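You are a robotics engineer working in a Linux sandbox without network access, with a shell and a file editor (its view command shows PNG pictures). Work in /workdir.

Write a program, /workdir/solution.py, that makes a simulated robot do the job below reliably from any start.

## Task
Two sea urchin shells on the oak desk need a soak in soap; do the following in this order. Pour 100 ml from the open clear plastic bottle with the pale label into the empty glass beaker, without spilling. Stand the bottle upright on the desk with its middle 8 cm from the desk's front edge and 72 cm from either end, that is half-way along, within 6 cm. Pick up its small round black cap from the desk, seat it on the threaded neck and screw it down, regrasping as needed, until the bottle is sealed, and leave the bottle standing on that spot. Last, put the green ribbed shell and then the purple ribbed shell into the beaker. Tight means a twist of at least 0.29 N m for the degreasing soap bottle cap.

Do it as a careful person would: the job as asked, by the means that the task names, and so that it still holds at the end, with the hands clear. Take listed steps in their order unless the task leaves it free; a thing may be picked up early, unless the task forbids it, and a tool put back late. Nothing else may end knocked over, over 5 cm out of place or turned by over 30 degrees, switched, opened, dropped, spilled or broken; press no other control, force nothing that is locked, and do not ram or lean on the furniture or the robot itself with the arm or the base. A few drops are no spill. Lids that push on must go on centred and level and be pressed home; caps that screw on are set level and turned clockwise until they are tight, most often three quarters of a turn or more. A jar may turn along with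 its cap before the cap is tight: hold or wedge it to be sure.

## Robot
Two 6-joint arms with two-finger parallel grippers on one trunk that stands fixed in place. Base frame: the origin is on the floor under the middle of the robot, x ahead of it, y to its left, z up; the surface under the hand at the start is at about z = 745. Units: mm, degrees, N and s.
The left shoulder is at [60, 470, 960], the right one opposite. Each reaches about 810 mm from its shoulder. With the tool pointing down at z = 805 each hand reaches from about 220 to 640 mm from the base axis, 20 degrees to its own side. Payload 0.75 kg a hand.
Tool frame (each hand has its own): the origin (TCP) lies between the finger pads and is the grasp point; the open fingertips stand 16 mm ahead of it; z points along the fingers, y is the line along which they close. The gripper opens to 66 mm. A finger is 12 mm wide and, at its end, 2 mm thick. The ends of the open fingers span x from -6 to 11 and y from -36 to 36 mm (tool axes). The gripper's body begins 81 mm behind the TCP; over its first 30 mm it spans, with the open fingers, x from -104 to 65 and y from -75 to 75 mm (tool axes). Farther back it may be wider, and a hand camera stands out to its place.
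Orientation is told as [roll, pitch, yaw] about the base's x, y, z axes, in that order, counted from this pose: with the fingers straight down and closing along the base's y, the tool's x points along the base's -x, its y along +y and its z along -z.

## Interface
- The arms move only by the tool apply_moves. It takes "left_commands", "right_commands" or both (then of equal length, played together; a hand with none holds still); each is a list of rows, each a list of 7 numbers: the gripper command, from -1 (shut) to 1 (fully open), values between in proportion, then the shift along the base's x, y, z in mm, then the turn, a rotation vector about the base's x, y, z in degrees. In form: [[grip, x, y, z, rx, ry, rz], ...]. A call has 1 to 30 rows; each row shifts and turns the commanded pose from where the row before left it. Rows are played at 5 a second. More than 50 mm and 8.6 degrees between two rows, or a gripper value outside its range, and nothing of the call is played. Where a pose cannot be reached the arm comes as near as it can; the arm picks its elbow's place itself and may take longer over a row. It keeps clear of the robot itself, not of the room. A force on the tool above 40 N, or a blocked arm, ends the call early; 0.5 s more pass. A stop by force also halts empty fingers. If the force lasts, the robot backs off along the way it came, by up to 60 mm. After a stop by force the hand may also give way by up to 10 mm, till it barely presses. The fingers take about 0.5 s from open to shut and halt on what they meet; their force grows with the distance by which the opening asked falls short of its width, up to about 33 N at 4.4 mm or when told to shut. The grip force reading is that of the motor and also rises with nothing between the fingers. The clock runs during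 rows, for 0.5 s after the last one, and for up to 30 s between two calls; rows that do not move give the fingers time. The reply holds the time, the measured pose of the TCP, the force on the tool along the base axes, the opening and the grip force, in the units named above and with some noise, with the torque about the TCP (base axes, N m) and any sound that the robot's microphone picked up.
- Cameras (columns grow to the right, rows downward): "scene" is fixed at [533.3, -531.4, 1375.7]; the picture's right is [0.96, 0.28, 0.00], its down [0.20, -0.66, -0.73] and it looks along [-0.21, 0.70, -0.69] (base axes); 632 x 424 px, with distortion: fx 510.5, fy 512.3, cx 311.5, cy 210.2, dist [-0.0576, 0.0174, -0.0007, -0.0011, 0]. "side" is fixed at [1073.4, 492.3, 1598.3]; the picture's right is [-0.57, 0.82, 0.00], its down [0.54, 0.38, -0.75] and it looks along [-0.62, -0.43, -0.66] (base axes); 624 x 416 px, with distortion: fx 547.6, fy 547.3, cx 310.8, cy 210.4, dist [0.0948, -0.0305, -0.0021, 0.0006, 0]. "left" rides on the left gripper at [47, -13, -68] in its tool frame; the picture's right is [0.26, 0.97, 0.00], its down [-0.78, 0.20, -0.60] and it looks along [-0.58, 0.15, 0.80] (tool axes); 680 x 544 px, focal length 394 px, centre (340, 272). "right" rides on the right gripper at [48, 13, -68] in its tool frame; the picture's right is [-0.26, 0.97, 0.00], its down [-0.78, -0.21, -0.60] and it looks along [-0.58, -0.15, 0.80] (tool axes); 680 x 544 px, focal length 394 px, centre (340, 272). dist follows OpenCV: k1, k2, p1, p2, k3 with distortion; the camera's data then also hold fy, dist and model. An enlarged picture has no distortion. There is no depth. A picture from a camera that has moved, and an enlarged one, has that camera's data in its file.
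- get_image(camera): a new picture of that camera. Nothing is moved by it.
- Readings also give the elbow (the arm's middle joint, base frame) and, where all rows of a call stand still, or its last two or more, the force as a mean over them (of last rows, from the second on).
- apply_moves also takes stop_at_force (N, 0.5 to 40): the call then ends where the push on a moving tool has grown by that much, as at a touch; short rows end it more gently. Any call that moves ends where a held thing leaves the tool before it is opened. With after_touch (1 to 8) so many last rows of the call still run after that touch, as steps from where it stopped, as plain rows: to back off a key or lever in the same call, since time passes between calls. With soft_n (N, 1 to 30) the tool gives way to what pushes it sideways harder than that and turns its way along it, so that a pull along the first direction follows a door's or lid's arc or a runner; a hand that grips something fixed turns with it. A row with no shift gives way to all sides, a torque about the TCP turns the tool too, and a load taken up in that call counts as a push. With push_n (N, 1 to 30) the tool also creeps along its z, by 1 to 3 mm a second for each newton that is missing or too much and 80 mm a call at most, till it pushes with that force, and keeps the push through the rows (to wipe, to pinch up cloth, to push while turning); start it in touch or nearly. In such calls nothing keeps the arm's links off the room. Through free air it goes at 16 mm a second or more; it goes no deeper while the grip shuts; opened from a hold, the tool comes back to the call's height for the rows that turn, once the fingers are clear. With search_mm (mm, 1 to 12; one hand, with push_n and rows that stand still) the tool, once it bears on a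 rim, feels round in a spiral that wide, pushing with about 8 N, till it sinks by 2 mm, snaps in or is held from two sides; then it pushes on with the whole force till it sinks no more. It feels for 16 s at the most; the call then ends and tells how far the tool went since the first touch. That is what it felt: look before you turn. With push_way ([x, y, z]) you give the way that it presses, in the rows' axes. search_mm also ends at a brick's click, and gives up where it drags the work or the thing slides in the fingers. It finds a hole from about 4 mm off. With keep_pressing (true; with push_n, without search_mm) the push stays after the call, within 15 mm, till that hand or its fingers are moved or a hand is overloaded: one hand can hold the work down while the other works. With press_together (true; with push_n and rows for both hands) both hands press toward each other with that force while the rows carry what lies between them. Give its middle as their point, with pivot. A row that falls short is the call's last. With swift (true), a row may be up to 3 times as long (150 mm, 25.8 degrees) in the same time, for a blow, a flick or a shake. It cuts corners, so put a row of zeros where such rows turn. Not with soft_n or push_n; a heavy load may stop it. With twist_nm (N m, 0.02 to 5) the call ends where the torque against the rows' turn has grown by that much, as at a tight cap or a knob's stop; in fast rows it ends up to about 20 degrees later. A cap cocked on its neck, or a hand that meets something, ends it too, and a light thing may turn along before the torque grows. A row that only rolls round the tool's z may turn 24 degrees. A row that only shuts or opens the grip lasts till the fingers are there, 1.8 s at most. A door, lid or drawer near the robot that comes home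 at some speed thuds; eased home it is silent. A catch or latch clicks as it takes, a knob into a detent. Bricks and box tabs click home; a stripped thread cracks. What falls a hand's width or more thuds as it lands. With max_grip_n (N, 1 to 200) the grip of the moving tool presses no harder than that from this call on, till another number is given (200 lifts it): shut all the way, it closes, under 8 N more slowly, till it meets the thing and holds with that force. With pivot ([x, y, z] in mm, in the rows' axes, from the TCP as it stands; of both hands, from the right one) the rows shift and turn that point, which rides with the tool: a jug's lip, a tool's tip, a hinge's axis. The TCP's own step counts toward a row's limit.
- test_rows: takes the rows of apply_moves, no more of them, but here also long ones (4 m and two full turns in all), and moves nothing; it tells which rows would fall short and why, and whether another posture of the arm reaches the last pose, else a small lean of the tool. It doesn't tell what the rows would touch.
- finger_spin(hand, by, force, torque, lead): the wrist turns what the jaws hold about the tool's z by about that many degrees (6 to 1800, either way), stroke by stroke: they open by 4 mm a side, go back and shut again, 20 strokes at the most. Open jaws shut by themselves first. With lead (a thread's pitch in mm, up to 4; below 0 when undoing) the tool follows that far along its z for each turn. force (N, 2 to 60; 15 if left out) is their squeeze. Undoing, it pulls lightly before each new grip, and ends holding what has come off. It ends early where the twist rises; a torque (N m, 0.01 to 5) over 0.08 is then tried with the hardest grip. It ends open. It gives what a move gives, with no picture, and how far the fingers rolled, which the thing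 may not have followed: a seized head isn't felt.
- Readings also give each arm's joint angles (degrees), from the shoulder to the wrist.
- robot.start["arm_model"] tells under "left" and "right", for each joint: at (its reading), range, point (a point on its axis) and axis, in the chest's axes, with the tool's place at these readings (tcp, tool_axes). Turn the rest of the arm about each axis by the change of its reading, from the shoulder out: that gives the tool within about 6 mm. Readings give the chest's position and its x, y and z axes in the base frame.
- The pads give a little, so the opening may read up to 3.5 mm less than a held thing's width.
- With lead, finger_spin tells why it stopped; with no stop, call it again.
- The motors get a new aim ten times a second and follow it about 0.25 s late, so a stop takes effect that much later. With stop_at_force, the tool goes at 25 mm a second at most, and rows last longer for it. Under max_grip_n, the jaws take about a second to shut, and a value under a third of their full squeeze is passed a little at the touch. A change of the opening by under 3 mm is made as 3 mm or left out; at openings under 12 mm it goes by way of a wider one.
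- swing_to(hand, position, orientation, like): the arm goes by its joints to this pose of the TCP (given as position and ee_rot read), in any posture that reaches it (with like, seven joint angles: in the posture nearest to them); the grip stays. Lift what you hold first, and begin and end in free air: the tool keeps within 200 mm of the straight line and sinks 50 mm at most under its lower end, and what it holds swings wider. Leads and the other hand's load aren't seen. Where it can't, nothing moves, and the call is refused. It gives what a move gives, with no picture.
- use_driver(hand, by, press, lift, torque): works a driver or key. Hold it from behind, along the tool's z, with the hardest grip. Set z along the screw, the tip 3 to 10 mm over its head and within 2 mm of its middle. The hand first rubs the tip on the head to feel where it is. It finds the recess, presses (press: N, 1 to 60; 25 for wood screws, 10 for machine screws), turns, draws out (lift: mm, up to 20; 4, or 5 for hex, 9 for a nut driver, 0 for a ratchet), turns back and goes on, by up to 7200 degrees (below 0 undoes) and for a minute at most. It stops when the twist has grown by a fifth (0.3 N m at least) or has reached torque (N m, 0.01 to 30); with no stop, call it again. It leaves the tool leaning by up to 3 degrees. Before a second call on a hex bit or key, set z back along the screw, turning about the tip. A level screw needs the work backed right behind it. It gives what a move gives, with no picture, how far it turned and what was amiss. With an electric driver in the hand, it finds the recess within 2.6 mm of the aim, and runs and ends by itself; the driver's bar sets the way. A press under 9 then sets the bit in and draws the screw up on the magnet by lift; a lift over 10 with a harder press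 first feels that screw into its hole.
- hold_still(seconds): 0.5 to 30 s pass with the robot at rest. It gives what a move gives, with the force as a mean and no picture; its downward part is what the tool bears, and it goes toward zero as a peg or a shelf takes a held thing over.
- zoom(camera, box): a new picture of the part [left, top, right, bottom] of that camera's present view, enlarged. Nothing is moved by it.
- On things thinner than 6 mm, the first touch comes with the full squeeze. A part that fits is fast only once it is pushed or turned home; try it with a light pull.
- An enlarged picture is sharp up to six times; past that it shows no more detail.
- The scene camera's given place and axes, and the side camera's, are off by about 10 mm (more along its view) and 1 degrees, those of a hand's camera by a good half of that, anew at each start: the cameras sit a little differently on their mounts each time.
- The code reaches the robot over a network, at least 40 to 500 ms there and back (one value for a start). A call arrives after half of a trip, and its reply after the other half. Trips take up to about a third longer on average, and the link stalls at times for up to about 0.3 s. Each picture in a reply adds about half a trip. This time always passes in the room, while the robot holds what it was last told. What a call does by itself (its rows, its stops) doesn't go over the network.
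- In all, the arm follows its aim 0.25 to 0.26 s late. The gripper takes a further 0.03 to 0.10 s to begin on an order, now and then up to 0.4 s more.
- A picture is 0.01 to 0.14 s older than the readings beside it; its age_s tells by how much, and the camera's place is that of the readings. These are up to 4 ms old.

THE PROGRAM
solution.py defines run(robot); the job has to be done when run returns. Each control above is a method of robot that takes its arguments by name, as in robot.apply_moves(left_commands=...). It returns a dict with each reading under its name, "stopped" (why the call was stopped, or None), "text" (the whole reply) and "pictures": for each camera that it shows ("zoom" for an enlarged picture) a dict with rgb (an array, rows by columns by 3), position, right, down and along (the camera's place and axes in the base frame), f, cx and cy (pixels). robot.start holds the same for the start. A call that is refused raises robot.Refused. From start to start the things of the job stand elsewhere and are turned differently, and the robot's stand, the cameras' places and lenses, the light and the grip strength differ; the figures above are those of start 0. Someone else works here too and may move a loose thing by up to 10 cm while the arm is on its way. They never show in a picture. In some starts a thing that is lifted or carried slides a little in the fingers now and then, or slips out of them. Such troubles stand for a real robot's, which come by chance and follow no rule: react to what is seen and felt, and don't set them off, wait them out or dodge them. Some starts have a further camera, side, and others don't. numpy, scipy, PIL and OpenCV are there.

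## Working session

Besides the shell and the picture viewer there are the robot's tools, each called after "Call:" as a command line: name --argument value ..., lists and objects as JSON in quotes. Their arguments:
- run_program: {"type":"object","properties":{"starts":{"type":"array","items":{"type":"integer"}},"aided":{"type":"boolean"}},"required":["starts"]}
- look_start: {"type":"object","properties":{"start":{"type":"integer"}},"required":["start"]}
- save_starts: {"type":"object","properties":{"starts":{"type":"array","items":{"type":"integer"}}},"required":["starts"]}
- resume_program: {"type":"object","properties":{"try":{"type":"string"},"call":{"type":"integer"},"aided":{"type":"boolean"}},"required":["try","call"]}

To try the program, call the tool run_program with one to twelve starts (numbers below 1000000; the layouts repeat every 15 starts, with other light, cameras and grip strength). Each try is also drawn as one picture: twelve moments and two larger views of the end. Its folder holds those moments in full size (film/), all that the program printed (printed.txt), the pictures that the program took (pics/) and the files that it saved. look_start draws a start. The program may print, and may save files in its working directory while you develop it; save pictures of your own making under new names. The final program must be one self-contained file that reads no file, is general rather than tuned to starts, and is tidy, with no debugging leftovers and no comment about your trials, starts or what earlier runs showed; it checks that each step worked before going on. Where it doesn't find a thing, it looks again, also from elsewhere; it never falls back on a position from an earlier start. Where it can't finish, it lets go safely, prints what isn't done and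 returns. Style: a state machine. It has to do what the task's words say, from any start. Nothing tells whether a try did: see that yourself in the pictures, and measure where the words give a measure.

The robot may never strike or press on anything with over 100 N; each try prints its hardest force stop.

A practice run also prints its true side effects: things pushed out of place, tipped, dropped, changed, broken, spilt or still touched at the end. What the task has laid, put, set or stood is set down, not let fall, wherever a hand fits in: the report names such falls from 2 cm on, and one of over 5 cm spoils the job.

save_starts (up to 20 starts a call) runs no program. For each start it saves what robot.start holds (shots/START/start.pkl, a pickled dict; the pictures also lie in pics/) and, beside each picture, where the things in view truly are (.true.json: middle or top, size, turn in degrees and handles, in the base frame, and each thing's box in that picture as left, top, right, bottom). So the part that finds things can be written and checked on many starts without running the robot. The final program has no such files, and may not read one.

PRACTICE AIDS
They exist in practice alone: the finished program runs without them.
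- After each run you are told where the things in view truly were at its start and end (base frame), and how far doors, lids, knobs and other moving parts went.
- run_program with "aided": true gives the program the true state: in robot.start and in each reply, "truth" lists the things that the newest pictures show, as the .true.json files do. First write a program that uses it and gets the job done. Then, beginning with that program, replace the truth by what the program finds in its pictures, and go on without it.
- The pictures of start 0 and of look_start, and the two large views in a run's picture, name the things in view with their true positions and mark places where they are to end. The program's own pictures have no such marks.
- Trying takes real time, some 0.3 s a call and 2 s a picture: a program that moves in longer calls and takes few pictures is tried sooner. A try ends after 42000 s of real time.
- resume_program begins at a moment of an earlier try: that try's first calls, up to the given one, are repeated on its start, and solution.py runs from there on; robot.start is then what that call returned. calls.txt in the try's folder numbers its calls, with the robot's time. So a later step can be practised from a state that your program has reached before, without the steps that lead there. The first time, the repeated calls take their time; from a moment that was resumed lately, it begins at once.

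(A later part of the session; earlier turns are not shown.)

```bash
cd /workdir && cat src/p30_calib.py && cat src/p70_crew.py
```

```text
# ---------------------------------------------------------------------------
# Self-calibration
# ---------------------------------------------------------------------------

# How far off things may be: six joint zeros, then the camera's shift and turn.
ERROR_SPREAD = np.array([0.8, 0.4, 0.5, 2.0, 2.0, 5.0, 7.0, 7.0, 8.0, 0.6, 0.6, 0.6])


@dataclass
class Spots:
    """Distinct spots of a view."""
    view: View
    middles: np.ndarray     # rays, in the camera's axes
    rims: np.ndarray        # rays that tell each spot's size and turn
    looks: np.ndarray

    @classmethod
    def of(cls, view):
        grey = cv2.createCLAHE(2.0, (6, 6)).apply(cv2.cvtColor(view.rgb, cv2.COLOR_RGB2GRAY))
        grey = cv2.GaussianBlur(grey, (0, 0), 0.8)
        sift = cv2.SIFT_create(contrastThreshold=0.015, enable_precise_upscale=True)
        found = sorted(sift.detect(grey, unhidden(view).astype(np.uint8)),
                       key=lambda spot: -spot.response * min(spot.size, 6.0))   # grain comes last
        if not found:
            return None
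        found, looks = sift.compute(grey, found[:1500])
        middles = np.array([spot.pt for spot in found])
        rims = middles + [spot.size * heading(spot.angle)[:2] for spot in found]
        return cls(view, view.local_rays(middles), view.local_rays(rims), unit(np.sqrt(looks)))

    def __getitem__(self, some):
        return Spots(self.view, self.middles[some], self.rims[some], self.looks[some])

    @property
    def rays(self):
        return self.middles @ self.view.axes.T

    @property
    def spokes(self):
        return (self.rims - self.middles) @ self.view.axes.T


def ray_misses(a, b, base):
    """By how many degrees the rays a and b, from two places along base, fail to meet."""
    off_a, off_b = np.cross(base, a), np.cross(base, b)
    slope = np.sqrt(np.sum(off_a ** 2 + off_b ** 2, axis=1))
    return np.degrees(np.sum(off_a * b, axis=1) / np.maximum(slope, 0.1))


def may_be_same(one, other):
    """Whether each pair of spots has rays that about meet ahead, and agrees in size and turn."""
    base, middle = unit(other.view.origin - one.view.origin), unit(one.rays + other.rays)
    sizes = [np.linalg.norm(spots.spokes, axis=1)
             / np.linalg.norm(np.cross(base, spots.rays), axis=1) for spots in (one, other)]
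    turns = [unit(np.cross(middle, spots.spokes)) for spots in (one, other)]
    on_hand = np.linalg.norm(one.middles - other.middles, axis=1) < 0.01
    return ((np.abs(ray_misses(one.rays, other.rays, base)) < 9.0)
            & ((one.rays - other.rays) @ base > -0.1) & ~on_hand
            & (np.abs(np.log(sizes[0] / sizes[1])) < 0.5)
            & (np.sum(turns[0] * turns[1], axis=1) > 0.85))


def matched_rays(one, other, most=40):
    """Camera rays of the spots that two views seem to share."""
    likeness = one.looks @ other.looks.T
    index, best = np.arange(len(likeness)), likeness.argmax(axis=1)
    first = likeness[index, best]
    mutual = likeness.max(axis=0)[best] == first
    likeness[index, best] = -1.0
    doubt = (1.0 - first) / (1.0 + 1e-6 - likeness.max(axis=1))
    good = np.flatnonzero(mutual & (doubt < 0.8) & may_be_same(one, other[best]))
    good = good[np.argsort(doubt[good])]
    # Spread the chosen matches over the picture: one from each cell first.
    cells = (one.middles[good, :2] // 0.12) @ [1, 100]
    rank = [np.sum(cells[:k] == cell) for k, cell in enumerate(cells)]
    chosen = good[np.argsort(rank, kind="stable")[:most]]
    return one.middles[chosen], other.middles[best[chosen]]


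class Calibration:
    """Finds both arms' errors from the spots that pictures of the hand cameras share:
    with the right errors, the two rays to each spot meet."""

    def __init__(self, arms):
        self.arms = arms
        self.spots, self.pairs = [], []

    @property
    def views(self):
        return [spots.view for spots in self.spots]

    def add(self, view):
        new = Spots.of(view)
        if new is not None:
            for k, old in enumerate(self.spots):
                if np.linalg.norm(old.view.origin - view.origin) > 20.0:
                    self.pairs += [(k, len(self.spots), *rays)
                                   for rays in zip(*matched_rays(old, new))]
            self.spots.append(new)

    def solve(self):
        """Corrects the arms and the views; gives the number of spots whose rays then meet."""
        if not self.pairs:
            return 0
        first, second, rays_a, rays_b = map(np.array, zip(*self.pairs))
        motor = np.array([v.motor for v in self.views])
        read_origin = np.array([v.read_origin for v in self.views])
        read_axes = np.array([v.read_axes for v in self.views])
        spread = np.tile(ERROR_SPREAD, 2)

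        def misses(scaled):
            origin, axes = read_origin.copy(), read_axes.copy()
            for arm, errors in zip(self.arms, (scaled * spread).reshape(2, -1)):
                own = np.array([v.arm is arm for v in self.views])
                origin[own], axes[own] = arm.true_camera(motor[own], origin[own], axes[own], errors)
            return ray_misses(np.einsum("nij,nj->ni", axes[first], rays_a),
                              np.einsum("nij,nj->ni", axes[second], rays_b),
                              unit(origin[second] - origin[first]))

        scaled = np.zeros(len(spread))
        for reach in np.r_[np.geomspace(4.0, 0.1, 12), [0.1] * 4]:
            miss = misses(scaled)
            slopes = np.column_stack([(misses(scaled + step) - miss) / 1e-3
                                      for step in 1e-3 * np.eye(len(spread))])
            weight = 1.0 / (4.0 * (reach ** 2 + miss ** 2))
            normal = slopes.T @ (slopes * weight[:, None]) + np.eye(len(spread))
            scaled -= np.linalg.solve(normal, slopes.T @ (weight * miss) + scaled)
        for arm, errors in zip(self.arms, (scaled * spread).reshape(2, -1)):
            arm.zero, arm.mount = errors[:6], errors[6:]
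        for view in self.views:
            view.place()
        return np.sum(np.abs(miss) < 0.25)


# ---------------------------------------------------------------------------
# Moving among the things, and keeping track of them
# ---------------------------------------------------------------------------

# The left hand's survey poses (x, y, z, azimuth, dip); the right hand's are their mirror.
SURVEY = [(330, 300, 1090, -30, 105), (330, 120, 1080, 20, 100), (450, 180, 1000, 100, 95),
          (350, 420, 1100, 45, 80), (300, 200, 1000, 0, 60), (330, 30, 980, -30, 80),
          (380, 260, 990, -85, 55), (400, 100, 1040, -90, 95), (470, 170, 1000, -170, 90),
          (420, 250, 980, -20, 100)]
# From how far (mm) and how steeply (degrees) things are looked at.
CLOSE_SIGHTS = (170.0, 220.0, 280.0, 350.0, 430.0), (42.0, 55.0, 70.0, 85.0)
RIM_SIGHTS = (220.0, 280.0, 350.0, 430.0, 520.0, 600.0), (35.0, 45.0, 55.0, 70.0, 85.0)
SLANT_SIGHTS = (220.0, 280.0, 350.0, 430.0, 520.0), (26.0, 35.0, 45.0, 52.0)
FAR_SIGHTS = (330.0, 390.0, 450.0), (55.0, 70.0, 85.0)
WORK_AREA = np.array([(215.0, -460.0), (760.0, 500.0)])


def around(place, reach):
    return place[:2] - reach, place[:2] + reach


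class Crew(Rig):
    """Both arms with their knowledge of the desk."""

    def __init__(self, robot):
        super().__init__(robot)
        self.world = World(self.arms)
        self.calibration = Calibration(self.arms)
        self.shapes = dict(SHAPES)

    def go(self, arm, joints, within=None):
        """Takes the arm to this posture through free air."""
        path = self.world.route(arm, joints)
        if path is None:
            raise Setback(f"the {arm.name} arm has no free way")
        self.follow(arm, path, rest=3)
        if within:
            self.settle(arm, joints, within)

    def park(self, arm):
        if joint_distance(arm.joints, arm.home) > 5.0:
            self.go(arm, arm.home)

    def glide(self, arm, place, axes=None, speed=12.0, rest=2):
        """Moves the tool straight to a pose, with no regard to what it may touch."""
        poses = [arm.pose, (place, arm.pose[1] if axes is None else axes)]
        path = arm.kin.straight(poses, np.sign(arm.joints[4]))
        if np.isnan(path).any():
            raise Setback(f"the {arm.name} arm cannot reach that far")
        self.follow(arm, path, speed, rest)

    def look_at(self, arm, target, distances, elevations, ignore=(), unlike=(), crowd=None):
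        """A picture of target from a near vantage, away from those of the views in unlike."""
        joints, eyes = self.world.vantages(arm, target, distances, elevations, ignore, crowd)
        cost = (joint_distance(joints, arm.joints) + 0.5 * np.linalg.norm(eyes - target, axis=1)
                + 400.0 * (0.8 - unit(eyes - target)[:, 2]).clip(0.0)
                + 3.0 * (BENT_ELBOW - joints[:, 2]).clip(0.0))
        for view in unlike:
            likeness = unit(eyes - target) @ unit(view.origin - target)
            cost += np.interp(likeness, (0.6, 0.95, 1.0), (0.0, 100.0, 400.0))
        return self.look_from(arm, joints[np.argsort(cost)[:4]])

    def look_from(self, arm, postures):
        """A picture from the first of these postures that the arm can get to, or None."""
        for joints in postures:
            path = self.world.route(arm, joints)
            if path is not None:
                self.follow(arm, path, rest=4)
                arm.learn()
                return self.look(arm)
        return None

    def nearest_first(self, place):
        return sorted(self.arms, key=lambda arm: level_distance(arm.kin.shoulder, place))

    def calibrate(self):
        for arm in self.arms:
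            self.park(arm)
        for arm in self.arms:
            for x, y, z, azimuth, dip in SURVEY:
                joints = arm.kin.inverse(np.array([x, arm.side * y, z], float),
                                         tool_axes(arm.side * azimuth, dip))
                self.follow(arm, [joints], speed=35.0, rest=4)
                arm.learn()
                self.calibration.add(self.look(arm))
            self.follow(arm, [arm.home], speed=35.0)
        if self.calibration.solve() < 120:
            raise Setback("the hands' pictures share too few spots")

    def recalibrate(self):
        """Adds pictures of the things' part of the desk to the calibration, each from the
        posture, well over the things, that is least like those used so far."""
        target = np.mean(list(self.world.places.values()), axis=0)
        for arm in self.arms:
            joints, _ = self.world.vantages(arm, target, (280, 340, 400, 460), (35, 45, 60, 75))
            centres, radii, _ = self.world.balls(arm, joints)
            height = (centres[..., 2] - radii).min(axis=1) - self.world.top
            joints = joints[(height > BOTTLE_HEIGHT + 25.0) & (joints[:, 2] > BENT_ELBOW)]
            used = [view.motor for view in self.calibration.views if view.arm is arm]
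            for _ in joints[:6]:
                used.append(joints[joint_distance(joints[:, None], used).min(axis=1).argmax()])
                view = self.look_from(arm, used[-1:])
                if view:
                    self.calibration.add(view)
            self.park(arm)
        self.calibration.solve()

    def spot(self, name, views, foot_z, area=WORK_AREA, free=LEVEL):
        """Where the views show the thing standing at this height, or None."""
        shape, best, found = self.shapes[name], 0.0, None
        for rough, score in scan(shape, views, *area, foot_z + shape.height):
            centre, fit, seen = refine(shape, views, rough, free=free)
            log("spot", name, len(views), centre, "%.2f %.2f %.1f" % (score, fit, seen))
            if (fit > (shape.least_fit if seen > 1.5 else shape.sure_fit) and seen > 0.7
                    and score * fit > best and self.world.plausible(name, centre)):
                best, found = score * fit, centre - shape.height * UP
        return found

    def find_things(self):
        """Looks for all things in the survey's pictures, and notes the desk's height."""
        world = self.world
        for name in SHAPES:
            foot = self.spot(name, self.calibration.views, world.top, free=np.eye(3))
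            if foot is not None:
                world.places[name] = foot
                world.top = np.median([foot[2] for foot in world.places.values()])
        if not world.places:
            raise Setback("none of the things was found")

    def search(self, name, busy=()):
        """Looks for the thing from higher up: round its last place, then all over the desk."""
        world, views = self.world, []
        last = world.places.get(name)
        tour = [] if last is None else [(last, around(last, 160.0))] * 3
        tour += [(world.desk.point(along, depth), WORK_AREA) for depth in (200.0, 110.0, 280.0)
                 for along in (40.0, -120.0, 200.0, -280.0)]
        for target, area in tour:
            for arm in self.nearest_first(target):
                view = None if arm in busy else self.look_at(arm, target, *FAR_SIGHTS, (name,),
                                                             views[-2:])
                if view:
                    views.append(view)
                    self.park(arm)
                    for some in (views[-1:], views[-3:]):
                        foot = self.spot(name, some, world.top, area)
                        if foot is not None:
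                            world.places[name] = foot
                            return True
                    break
        return False

    def measure(self, name, foot, arm, sights=CLOSE_SIGHTS, crowd=None):
        """Where this arm's camera sees the thing that should be at foot (None if it does
        not), and the last picture that it took."""
        shape, views, found = self.shapes[name], [], None
        centre = foot + shape.height * UP
        while found is None and len(views) < 3:
            view = self.look_at(arm, centre, *sights, (name,), views, crowd)
            if view is None:
                raise Setback(f"the {arm.name} hand gets no sight of the {name}")
            if np.linalg.norm(view.origin - centre) > 250.0:
                close = self.zoom(view, centre + circle(shape.radius + 30.0, 8))
                found = self.spot(name, [close], foot[2], around(foot, 15.0))
                if found is not None:
                    return found, close
            views.append(view)
            found = self.spot(name, [view], foot[2], around(foot, 130.0))
            if found is None and len(views) > 1:
                found = self.spot(name, views, foot[2], around(foot, 130.0))
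        return found, views[-1]

    def locate(self, name, arm):
        """Notes the thing's place as this arm's camera sees it, and gives the picture."""
        noted = self.world.places[name]
        foot, view = self.measure(name, noted, arm)
        if foot is None:
            raise Missing(name)
        self.world.places[name] = foot
        if level_distance(foot, noted) > 20.0:
            raise Setback(f"the {name} has been moved")
        return view

    def find_desk(self):
        """Finds the front edge, then looks along it until an end of it is clear."""
        things = np.array(list(self.world.places.values()))
        views = self.calibration.views
        point, inward = front_edge(views, things, self.world.top)
        self.world.desk = Desk(point + SPOT_DEPTH * inward, inward)
        along = np.cross(UP, inward)
        point = point + along * ((things.mean(axis=0) - point) @ along)
        for out in (750.0, -750.0, 880.0, -880.0, 620.0, -620.0):
            target = point + out * along
            arm = self.nearest_first(target)[0]
            view = self.look_at(arm, target, (430, 520, 610, 700), (42, 50, 60, 75))
            if view:
                views.append(view)
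                self.park(arm)
                middle, sure = edge_middle(views, point, inward)
                log("desk", out, middle + SPOT_DEPTH * inward, sure)
                if sure:
                    self.world.desk.spot = middle + SPOT_DEPTH * inward
                    return
        raise Setback("the ends of the desk were not found")
```

```bash
cd /workdir && cat src/p00_head.py src/p10_geom.py src/p20_arm.py src/p40_rig.py
```

```text
"""Pour soap into a beaker, stand and cap the bottle, and put two shells in to soak.

The hand cameras first calibrate the arms (the zero errors of the joints and the
cameras' mounts), so that things can be measured and reached to about a millimetre.
A state machine (class Job) then does the steps in turn and checks each of them.
Units are mm, degrees, N and ml; places are in the robot's base frame.
"""
import collections
import contextlib
import copy
import itertools
from dataclasses import dataclass, replace

import cv2
import numpy as np
from scipy import ndimage
from scipy.sparse.csgraph import dijkstra
from scipy.spatial.distance import cdist
from scipy.spatial.transform import Rotation


POUR_ML = 100.0
DESK_HEIGHT, DESK_LENGTH = 745.0, 1440.0
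BOTTLE_HEIGHT, NECK_RADIUS = 158.0, 13.0
SPOT_DEPTH = 80.0           # the bottle is to stand this far from the desk's front edge

# ---------------------------------------------------------------------------
# Geometry
# ---------------------------------------------------------------------------

UP = np.array([0.0, 0.0, 1.0])
LEVEL = np.eye(3)[:2]                       # the two level directions
TOOL_DOWN = np.diag([-1.0, 1.0, -1.0])      # the tool's axes at orientation [0, 0, 0]


def axis_turn(axis, angle):
    """Rotation about base axis 0, 1 or 2; angle may be an array."""
    angle = np.radians(angle)
    cos, sin = np.cos(angle), np.sin(angle)
    i, j = (axis + 1) % 3, (axis + 2) % 3
    turn = np.zeros(np.shape(angle) + (3, 3))
    turn[..., axis, axis] = 1.0
    turn[..., i, i] = turn[..., j, j] = cos
    turn[..., j, i], turn[..., i, j] = sin, -sin
    return turn


def from_rotvec(vector):
    return Rotation.from_rotvec(np.array(vector, float), degrees=True).as_matrix()


def to_rotvec(turn):
    return Rotation.from_matrix(turn).as_rotvec(degrees=True)


def flipped(matrix):
    return np.swapaxes(matrix, -1, -2)


def to_turned(axes):
    """Angles between the successive orientations of a stack."""
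    return np.linalg.norm(to_rotvec(axes[1:] @ flipped(axes[:-1])), axis=1)


def unit(vector):
    return vector / np.maximum(np.linalg.norm(vector, axis=-1, keepdims=True), 1e-9)


def heading(angle):
    """Level unit vector at this angle from the base's x."""
    angle = np.radians(angle)
    return np.stack([np.cos(angle), np.sin(angle), np.zeros_like(angle)], axis=-1)


def bearing(vector):
    return np.degrees(np.arctan2(vector[..., 1], vector[..., 0]))


def wrapped(angle):
    return (angle + 180.0) % 360.0 - 180.0


def level_distance(a, b):
    return np.linalg.norm((np.asarray(a) - b)[..., :2], axis=-1)


def joint_distance(a, b):
    return np.linalg.norm((a - b) * [1.0, 1.0, 0.8, 0.5, 0.5, 0.3], axis=-1)


def tool_axes(azimuth, dip, roll=0.0):
    """Axes of a tool that points towards azimuth, dip below level, rolled about its z."""
    return axis_turn(2, azimuth) @ axis_turn(1, dip - 90.0) @ TOOL_DOWN @ axis_turn(2, roll)


def resampled(rows, along, stations):
    """The rows, which lie at the places along, interpolated at the stations."""
    return np.column_stack([np.interp(stations, along, column) for column in rows.T])


def grid(*values):
    """Every combination of the given values, as one flat array for each."""
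    return [part.ravel() for part in np.meshgrid(*map(np.float64, values), indexing="ij")]


class Kinematics:
    """Closed-form kinematics of one arm. Joint vectors have six angles, counted the
    same way round on both arms; all methods also take stacks of them."""

    USED = [0, 1, 3, 4, 5, 6]               # of the seven joint readings
    FLANGE = np.array([[0.0, 0.0, 1.0], [0.0, 1.0, 0.0], [-1.0, 0.0, 0.0]])

    def __init__(self, model, chest):
        points = np.array(model["point"]) + chest
        self.shoulder, elbow, wrist = points[1], points[3], points[5]
        mirror = np.sign(model["axis"][0][2])
        self.signs = np.array([mirror, 1.0, 1.0, mirror, 1.0, mirror])
        self.limits = np.sort(np.array(model["range"])[self.USED] * self.signs[:, None])
        self.upper_arm = np.linalg.norm(elbow - self.shoulder)
        self.forearm = np.linalg.norm(wrist - elbow)
        self.hand = np.linalg.norm(np.array(model["tcp"]) + chest - wrist)
        lean = np.degrees(np.arccos((elbow - self.shoulder)[2] / self.upper_arm))
        ahead = (elbow - self.shoulder) @ heading(mirror * model["at"][0])
        self.crank = np.copysign(lean, ahead) - model["at"][1]

    def from_reading(self, angles):
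        return np.array(angles, float)[self.USED] * self.signs

    def to_reading(self, joints):
        return np.insert(joints * self.signs, 2, 0.0).tolist()

    def chain(self, joints):
        """TCP, tool axes, and the elbow's and the wrist's places."""
        joints = np.moveaxis(np.asarray(joints, float), -1, 0)
        waist = axis_turn(2, joints[0])
        upper = waist @ axis_turn(1, joints[1] + self.crank)
        fore = waist @ axis_turn(1, joints[1] + joints[2] - 90.0)
        elbow = self.shoulder + self.upper_arm * upper[..., 2]
        wrist = elbow + self.forearm * fore[..., 0]
        axes = (fore @ axis_turn(0, joints[3]) @ axis_turn(1, joints[4])
                @ axis_turn(0, joints[5]) @ self.FLANGE)
        return wrist + self.hand * axes[..., 2], axes, elbow, wrist

    def forward(self, joints):
        return self.chain(joints)[:2]

    def inverse(self, place, axes, bend=1.0):
        """Elbow-up joints (NaN out of reach); bend is the sign of the wrist's bend."""
        span = place - self.hand * axes[..., 2] - self.shoulder
        out, far = np.hypot(span[..., 0], span[..., 1]), np.linalg.norm(span, axis=-1)
        a, b = self.upper_arm, self.forearm
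        with np.errstate(invalid="ignore"):
            at_shoulder = np.degrees(np.arccos((a * a + far * far - b * b) / (2 * a * far)))
            at_elbow = np.degrees(np.arccos((a * a + b * b - far * far) / (2 * a * b)))
        waist = bearing(span)
        shoulder = np.degrees(np.arctan2(out, span[..., 2])) - at_shoulder - self.crank
        elbow = 180.0 - at_elbow + self.crank
        fore = axis_turn(2, waist) @ axis_turn(1, shoulder + elbow - 90.0)
        rest = flipped(fore) @ axes @ self.FLANGE.T
        roll = np.arctan2(bend * rest[..., 1, 0], -bend * rest[..., 2, 0])
        pitch = bend * np.arccos(np.clip(rest[..., 0, 0], -1.0, 1.0))
        spin = np.arctan2(bend * rest[..., 0, 1], bend * rest[..., 0, 2])
        return np.stack([waist, shoulder, elbow, *np.degrees([roll, pitch, spin])], axis=-1)

    def straight(self, poses, bend):
        """Closely spaced joints on the straight lines through these (place, axes)."""
        parts = []
        for (start, start_axes), (end, end_axes) in zip(poses, poses[1:]):
            turn = to_rotvec(end_axes @ start_axes.T)
            count = int(max(np.linalg.norm(end - start), 2.0 * np.linalg.norm(turn)) / 6.0) + 2
            share = np.linspace(0.0, 1.0, count)[1:, None]
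            parts.append(self.inverse(start + share * (end - start),
                                      from_rotvec(share * turn) @ start_axes, bend))
        return np.vstack(parts)

    def weight_torques(self, joints):
        """Rough torque (N m) that the arm's own weight puts on each joint."""
        _, axes, elbow, wrist = self.chain(joints)
        hinge = heading(joints[0] + 90.0)
        along = unit(wrist - elbow)
        spindles = [UP, hinge, hinge, along, from_rotvec(along * joints[3]) @ hinge, axes[:, 2]]
        pivots = [self.shoulder, self.shoulder, elbow, wrist, wrist, wrist]
        masses = [(0.0, self.shoulder), (0.8, 0.32 * self.shoulder + 0.68 * elbow),
                  (0.8, 0.65 * elbow + 0.35 * wrist), (0.3, 0.16 * elbow + 0.84 * wrist),
                  (0.4, wrist + 47.0 * axes[:, 2]), (0.85, wrist + axes @ [-20.0, 0.0, 115.0])]
        return np.array([sum(-9.81e-3 * kg * np.cross(at - pivots[j], UP) @ spindles[j]
                             for kg, at in masses[j:]) for j in range(6)])


# ---------------------------------------------------------------------------
# Arms and cameras
# ---------------------------------------------------------------------------

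NO_LOAD = np.zeros((0, 4))
BEST_SIGHT = np.array([18.0, 0.0, 16.0])    # the hand's camera looks past this, tool axes


class Setback(Exception):
    """A step did not work; the state machine decides how to go on."""


class Missing(Setback):
    """A thing is not where it was thought to be."""

    def __init__(self, name, how="is no longer where it was"):
        super().__init__(f"the {name} {how}")
        self.name = name


class BadHold(Setback):
    """A held thing has slid, or its hold does not serve: it has to be gripped anew."""


class Arm:
    """What is known of one arm: its readings, its calibration and its last order.

    The joints are soft and sticky, so each order leads the wanted angle by the joint's
    sag and friction. What that estimate misses is learnt from the readings."""

    SAG = np.array([0.0, 0.13, 0.075, 0.4, 0.3, 0.0])           # degrees per N m
    STICK = np.array([0.10, 0.45, 0.38, 0.13, 0.18, 0.14])      # degrees
    STICK_PER_LOAD = np.array([0.0, 0.055, 0.0, 0.0, 0.0, 0.0])
    MOST_EXTRA_LEAD = 1.5

    def __init__(self, name, start):
        self.name = name
        self.side = 1.0 if name == "left" else -1.0
        self.kin = Kinematics(start["arm_model"][name], np.array(start["chest position"]))
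        self.zero = np.zeros(6)             # true joint angles less the readings
        self.mount = np.zeros(6)            # the camera's true shift and turn, tool axes
        self.grip = 1.0
        self.hold = None                    # how a held thing sits in the fingers
        self.home = self.kin.inverse(np.array([300.0, self.side * 480.0, 1100.0]), TOOL_DOWN)
        self.way = np.ones(6)               # which way each joint last moved
        self.extra_lead = np.zeros((2, 6))  # learnt, for moving down and up
        self.read(start)
        self.resync()
        place, axes = self.pose
        self.read_camera = (start["pictures"][name]["position"] - place) @ axes

    def read(self, reply):
        self.read_place = np.array(reply[self.name + "_position"], float)
        self.width = reply[self.name + "_width"]
        self.force = np.array(reply.get(self.name + "_mean force", reply[self.name + "_force"]))
        self.moment = np.array(reply[self.name + "_moment"])
        motor = self.kin.from_reading(reply[self.name + "_joint angles"])
        places = self.kin.forward(motor + np.vstack([np.zeros(6), 0.1 * np.eye(6)]))[0]
        slopes = (places[1:] - places[0]).T / 0.1
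        self.motor = motor + np.linalg.pinv(slopes) @ (self.read_place - places[0])

    def resync(self):
        """Takes up the order anew after the robot has changed it by itself."""
        self.order = self.motor - self.SAG * self.kin.weight_torques(self.motor)

    @property
    def joints(self):
        return self.motor + self.zero

    @property
    def pose(self):
        return self.kin.forward(self.joints)

    @property
    def load(self):
        """Balls over what the hand holds, tool axes."""
        return self.hold.load if self.hold else NO_LOAD

    @property
    def camera(self):
        """The camera's place in tool axes."""
        return self.read_camera + self.mount[:3]

    def solve(self, place, axes):
        """Joints for this pose in the arm's present posture."""
        return self.kin.inverse(place, axes, np.sign(self.joints[4]))

    def lead(self, motor, way):
        weight = self.kin.weight_torques(motor)
        stick = self.STICK + self.STICK_PER_LOAD * np.abs(weight)
        return way * stick - self.SAG * weight + np.where(way > 0, *self.extra_lead[::-1])

    def orders_along(self, path):
        """The orders that make the joints follow a path of true angles."""
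        orders, last = [], self.motor
        for motor in np.asarray(path) - self.zero:
            moves = np.abs(motor - last) > 0.03
            self.way = np.where(moves, np.sign(motor - last), self.way)
            last = np.where(moves, motor, last)
            orders.append(motor + self.lead(motor, self.way))
        return np.array(orders)

    def learn(self):
        """Called at rest in free air: keeps what the last lead lacked."""
        missed = self.order - self.motor - self.lead(self.motor, self.way)
        self.extra_lead[(self.way > 0).astype(int), np.arange(6)] += 0.8 * missed
        self.extra_lead = self.extra_lead.clip(-self.MOST_EXTRA_LEAD, self.MOST_EXTRA_LEAD)

    @property
    def astray(self):
        """Whether the tool is far from where its order should have taken it."""
        sagged = self.order + self.SAG * self.kin.weight_torques(self.motor)
        places, axes = self.kin.forward(np.array([sagged, self.motor]))
        return np.linalg.norm(places[1] - places[0]) > 60.0 or to_turned(axes)[0] > 12.0

    def playable(self, orders):
        """These orders, with more put between them where a step is too long for a row."""
        chain = np.vstack([self.order, orders])
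        places, axes = self.kin.forward(chain)
        sizes = np.maximum(np.linalg.norm(np.diff(places, axis=0), axis=1) / 46.0,
                           to_turned(axes) / 8.2)
        return np.vstack([np.linspace(a, b, int(size) + 2)[1:]
                          for a, b, size in zip(chain, chain[1:], sizes)])

    def rows(self, orders):
        """Rows of apply_moves that lead from the last order through these."""
        places, axes = self.kin.forward(np.vstack([self.order, orders]))
        turns = to_rotvec(axes[1:] @ flipped(axes[:-1]))
        grips = np.full((len(orders), 1), self.grip)
        return np.hstack([grips, np.diff(places, axis=0), turns]).tolist()

    def true_camera(self, motor, origin, axes, errors=None):
        """Where the hand's camera truly is, given its place as read (also for stacks)."""
        zero, mount = (self.zero, self.mount) if errors is None else (errors[:6], errors[6:])
        read_place, read_axes = self.kin.forward(motor)
        place, tool = self.kin.forward(motor + zero)
        offset = np.einsum("...ji,...j->...i", read_axes, origin - read_place) + mount[:3]
        return (place + np.einsum("...ij,...j->...i", tool, offset),
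                tool @ from_rotvec(mount[3:]) @ flipped(read_axes) @ axes)


class View:
    """One picture with its pinhole camera."""

    def __init__(self, picture, arm=None):
        self.rgb = np.ascontiguousarray(picture["rgb"])
        self.focal = np.array([picture["f"], picture.get("fy", picture["f"])], float)
        self.centre = np.array([picture["cx"], picture["cy"]]) - 0.5
        if np.any(picture.get("dist", 0.0)):
            matrix = np.vstack([np.column_stack([np.diag(self.focal), self.centre]), UP])
            self.rgb = cv2.undistort(self.rgb, matrix, np.array(picture["dist"], float))
        axes = np.column_stack([picture["right"], picture["down"], picture["along"]])
        self.read_origin = np.array(picture["position"], float)
        self.read_axes = Rotation.from_matrix(axes).as_matrix()
        self.arm = arm
        if arm:
            self.motor, self.width = arm.motor, arm.width
        self.place()

    def place(self):
        """Sets the camera's pose from the arm's present calibration."""
        self.origin, self.axes, self.tones = self.read_origin, self.read_axes, None
        if self.arm:
            self.origin, self.axes = self.arm.true_camera(self.motor, self.origin, self.axes)

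    def project(self, points):
        local = (np.asarray(points, float) - self.origin) @ self.axes
        depth = local[..., 2:]
        return np.where(depth > 1.0, local[..., :2] / np.maximum(depth, 1.0) * self.focal
                        + self.centre, -1e5)

    def local_rays(self, pixels):
        flat = (np.asarray(pixels, float) - self.centre) / self.focal
        return unit(np.concatenate([flat, np.ones_like(flat[..., :1])], axis=-1))


# ---------------------------------------------------------------------------
# Moving and looking
# ---------------------------------------------------------------------------

LEAST_BEND = 9.0            # of the wrist, for rows to steer it
BENT_ELBOW = 65.0           # with a straighter arm, friction reads as a large force


class Rig:
    """The robot's controls in terms of true joint angles and true camera poses."""

    def __init__(self, robot):
        self.robot = robot
        self.arms = [Arm(name, robot.start) for name in ("left", "right")]
        self.reply = robot.start

    def other(self, arm):
        return self.arms[1 - self.arms.index(arm)]

    def call(self, control, **arguments):
        try:
            self.reply = getattr(self.robot, control)(**arguments)
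        except self.robot.Refused as refusal:
            raise Setback(f"{control} was refused: {refusal}") from None
        for arm in self.arms:
            arm.read(self.reply)
        return self.reply

    def send(self, arm, orders, rest=0, **options):
        """Plays orders, then rest rows at the last one. The friction of an outstretched arm
        can read as a force that stops it; then it goes on from there, a few times at most."""
        orders, stops = np.vstack([orders, np.tile(orders[-1], (rest, 1))]), 0
        while len(orders):
            part, orders = np.split(arm.playable(orders), [30])
            self.call("apply_moves", **{arm.name + "_commands": arm.rows(part)}, **options)
            arm.order = part[-1]
            short = arm.astray or "out of reach" in self.reply["text"]
            why = self.reply["stopped"] or (short and "it did not follow its orders")
            if why:
                log("STOP", why[:60], arm.order, arm.motor, [l for l in self.reply["text"].splitlines() if "reach" in l])
                self.anchor(arm)
                stops += 1
                if "left the tool" in why and arm.hold:
                    raise Missing(arm.hold.name, "has slipped out of the fingers")
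                if "force" not in why or arm.joints[2] > BENT_ELBOW or stops > 5:
                    raise Setback(f"the {arm.name} arm was stopped: {why}")
                orders = np.vstack([part[joint_distance(part, arm.order).argmin():], orders])

    def feel_down(self, arm):
        """Presses down lightly and feels round until what the hand holds sinks."""
        self.call("apply_moves", **{arm.name + "_commands": arm.rows([arm.order] * 4)},
                  push_n=10.0, search_mm=6.0, push_way=[0, 0, -1])
        log(self.reply["stopped"], self.reply["text"].splitlines()[-1])
        self.anchor(arm)

    def anchor(self, arm):
        """Gives the arm a known order where it is, after the robot has changed its order."""
        arm.resync()
        with contextlib.suppress(Setback):
            self.swing(arm, arm.order)

    def swing(self, arm, order):
        """Takes the arm by its joints to this order, which must be near."""
        place, axes = arm.kin.forward(order)
        orientation = Rotation.from_matrix(axes @ TOOL_DOWN.T).as_euler("xyz", degrees=True)
        self.call("swing_to", hand=arm.name, position=place.tolist(),
                  orientation=orientation.tolist(), like=arm.kin.to_reading(order))
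        arm.order = order
        if self.reply["stopped"]:
            arm.resync()
            raise Setback(f"the {arm.name} arm was stopped: {self.reply['stopped']}")

    def follow(self, arm, path, speed=30.0, rest=1):
        """Moves through the joint angles of path, at up to speed mm a row. Rows cannot
        steer a wrist that is nearly straight, so there the arm goes by short swings."""
        path = np.vstack([arm.joints, path])
        fine = np.vstack([np.linspace(a, b, 8, endpoint=False) for a, b in zip(path, path[1:])]
                         + [path[-1:]])
        places, axes = arm.kin.forward(fine)
        travel = np.linalg.norm(np.diff(places, axis=0), axis=1)
        turn = np.maximum(np.abs(np.diff(fine, axis=0)).max(axis=1), to_turned(axes))
        along = np.r_[0.0, np.cumsum(np.maximum(travel, 4.5 * turn) + 1e-6)]
        count = int(np.ceil(along[-1] / speed + 1.0))
        pace = np.minimum(np.minimum(np.arange(count) + 1, count - np.arange(count)), 2)
        stations = np.cumsum(pace) / pace.sum() * along[-1]
        orders = arm.orders_along(resampled(fine, along, stations))
        straight = np.abs(np.r_[arm.order[4], orders[:, 4]]) < LEAST_BEND - 2.0
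        straight = straight[:-1] | straight[1:]
        for part in np.split(np.arange(count), np.flatnonzero(np.diff(straight)) + 1):
            if straight[part[0]]:
                for piece in np.array_split(part, len(part) // 4 + 1):
                    self.swing(arm, orders[piece[-1]])
            else:
                self.send(arm, orders[part], rest if part[-1] == count - 1 else 0)

    def settle(self, arm, joints, within=0.8):
        """Corrects the arm, in free air, until its tool is within so many mm of the aim."""
        place, axes = arm.kin.forward(joints)
        for _ in range(6):
            arm.learn()
            now_place, now_axes = arm.pose
            if (np.linalg.norm(now_place - place) < within
                    and np.linalg.norm(to_rotvec(now_axes @ axes.T)) < 0.6 * within):
                return
            self.send(arm, arm.orders_along([joints]), rest=3)

    def pause(self, seconds):
        self.call("hold_still", seconds=seconds)

    def set_grip(self, arm, opening, force=200.0):
        """Opens the fingers to so many mm; 0 shuts them on what they meet."""
        arm.grip = float(np.clip(opening / 33.0 - 1.0, -1.0, 1.0))
        self.send(arm, arm.order[None], rest=6 if opening == 0 else 3, max_grip_n=force)

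    def look(self, arm):
        return View(self.robot.get_image(camera=arm.name)["pictures"][arm.name], arm)

    def zoom(self, view, points):
        """An enlarged picture of these points, from the hand camera that took view."""
        pixels = view.project(points)
        size = view.rgb.shape[1::-1]
        half = np.maximum(np.ptp(pixels, axis=0) / 2.0 + 4.0, np.array(size) / 12.0)
        middle = (pixels.min(axis=0) + pixels.max(axis=0)) / 2.0
        box = np.clip([middle - half, middle + half], 0, size)
        if np.any(box[1] - box[0] < 30.0):
            return view
        reply = self.robot.zoom(camera=view.arm.name, box=box.astype(int).ravel().tolist())
        return View(reply["pictures"]["zoom"], view.arm)
```

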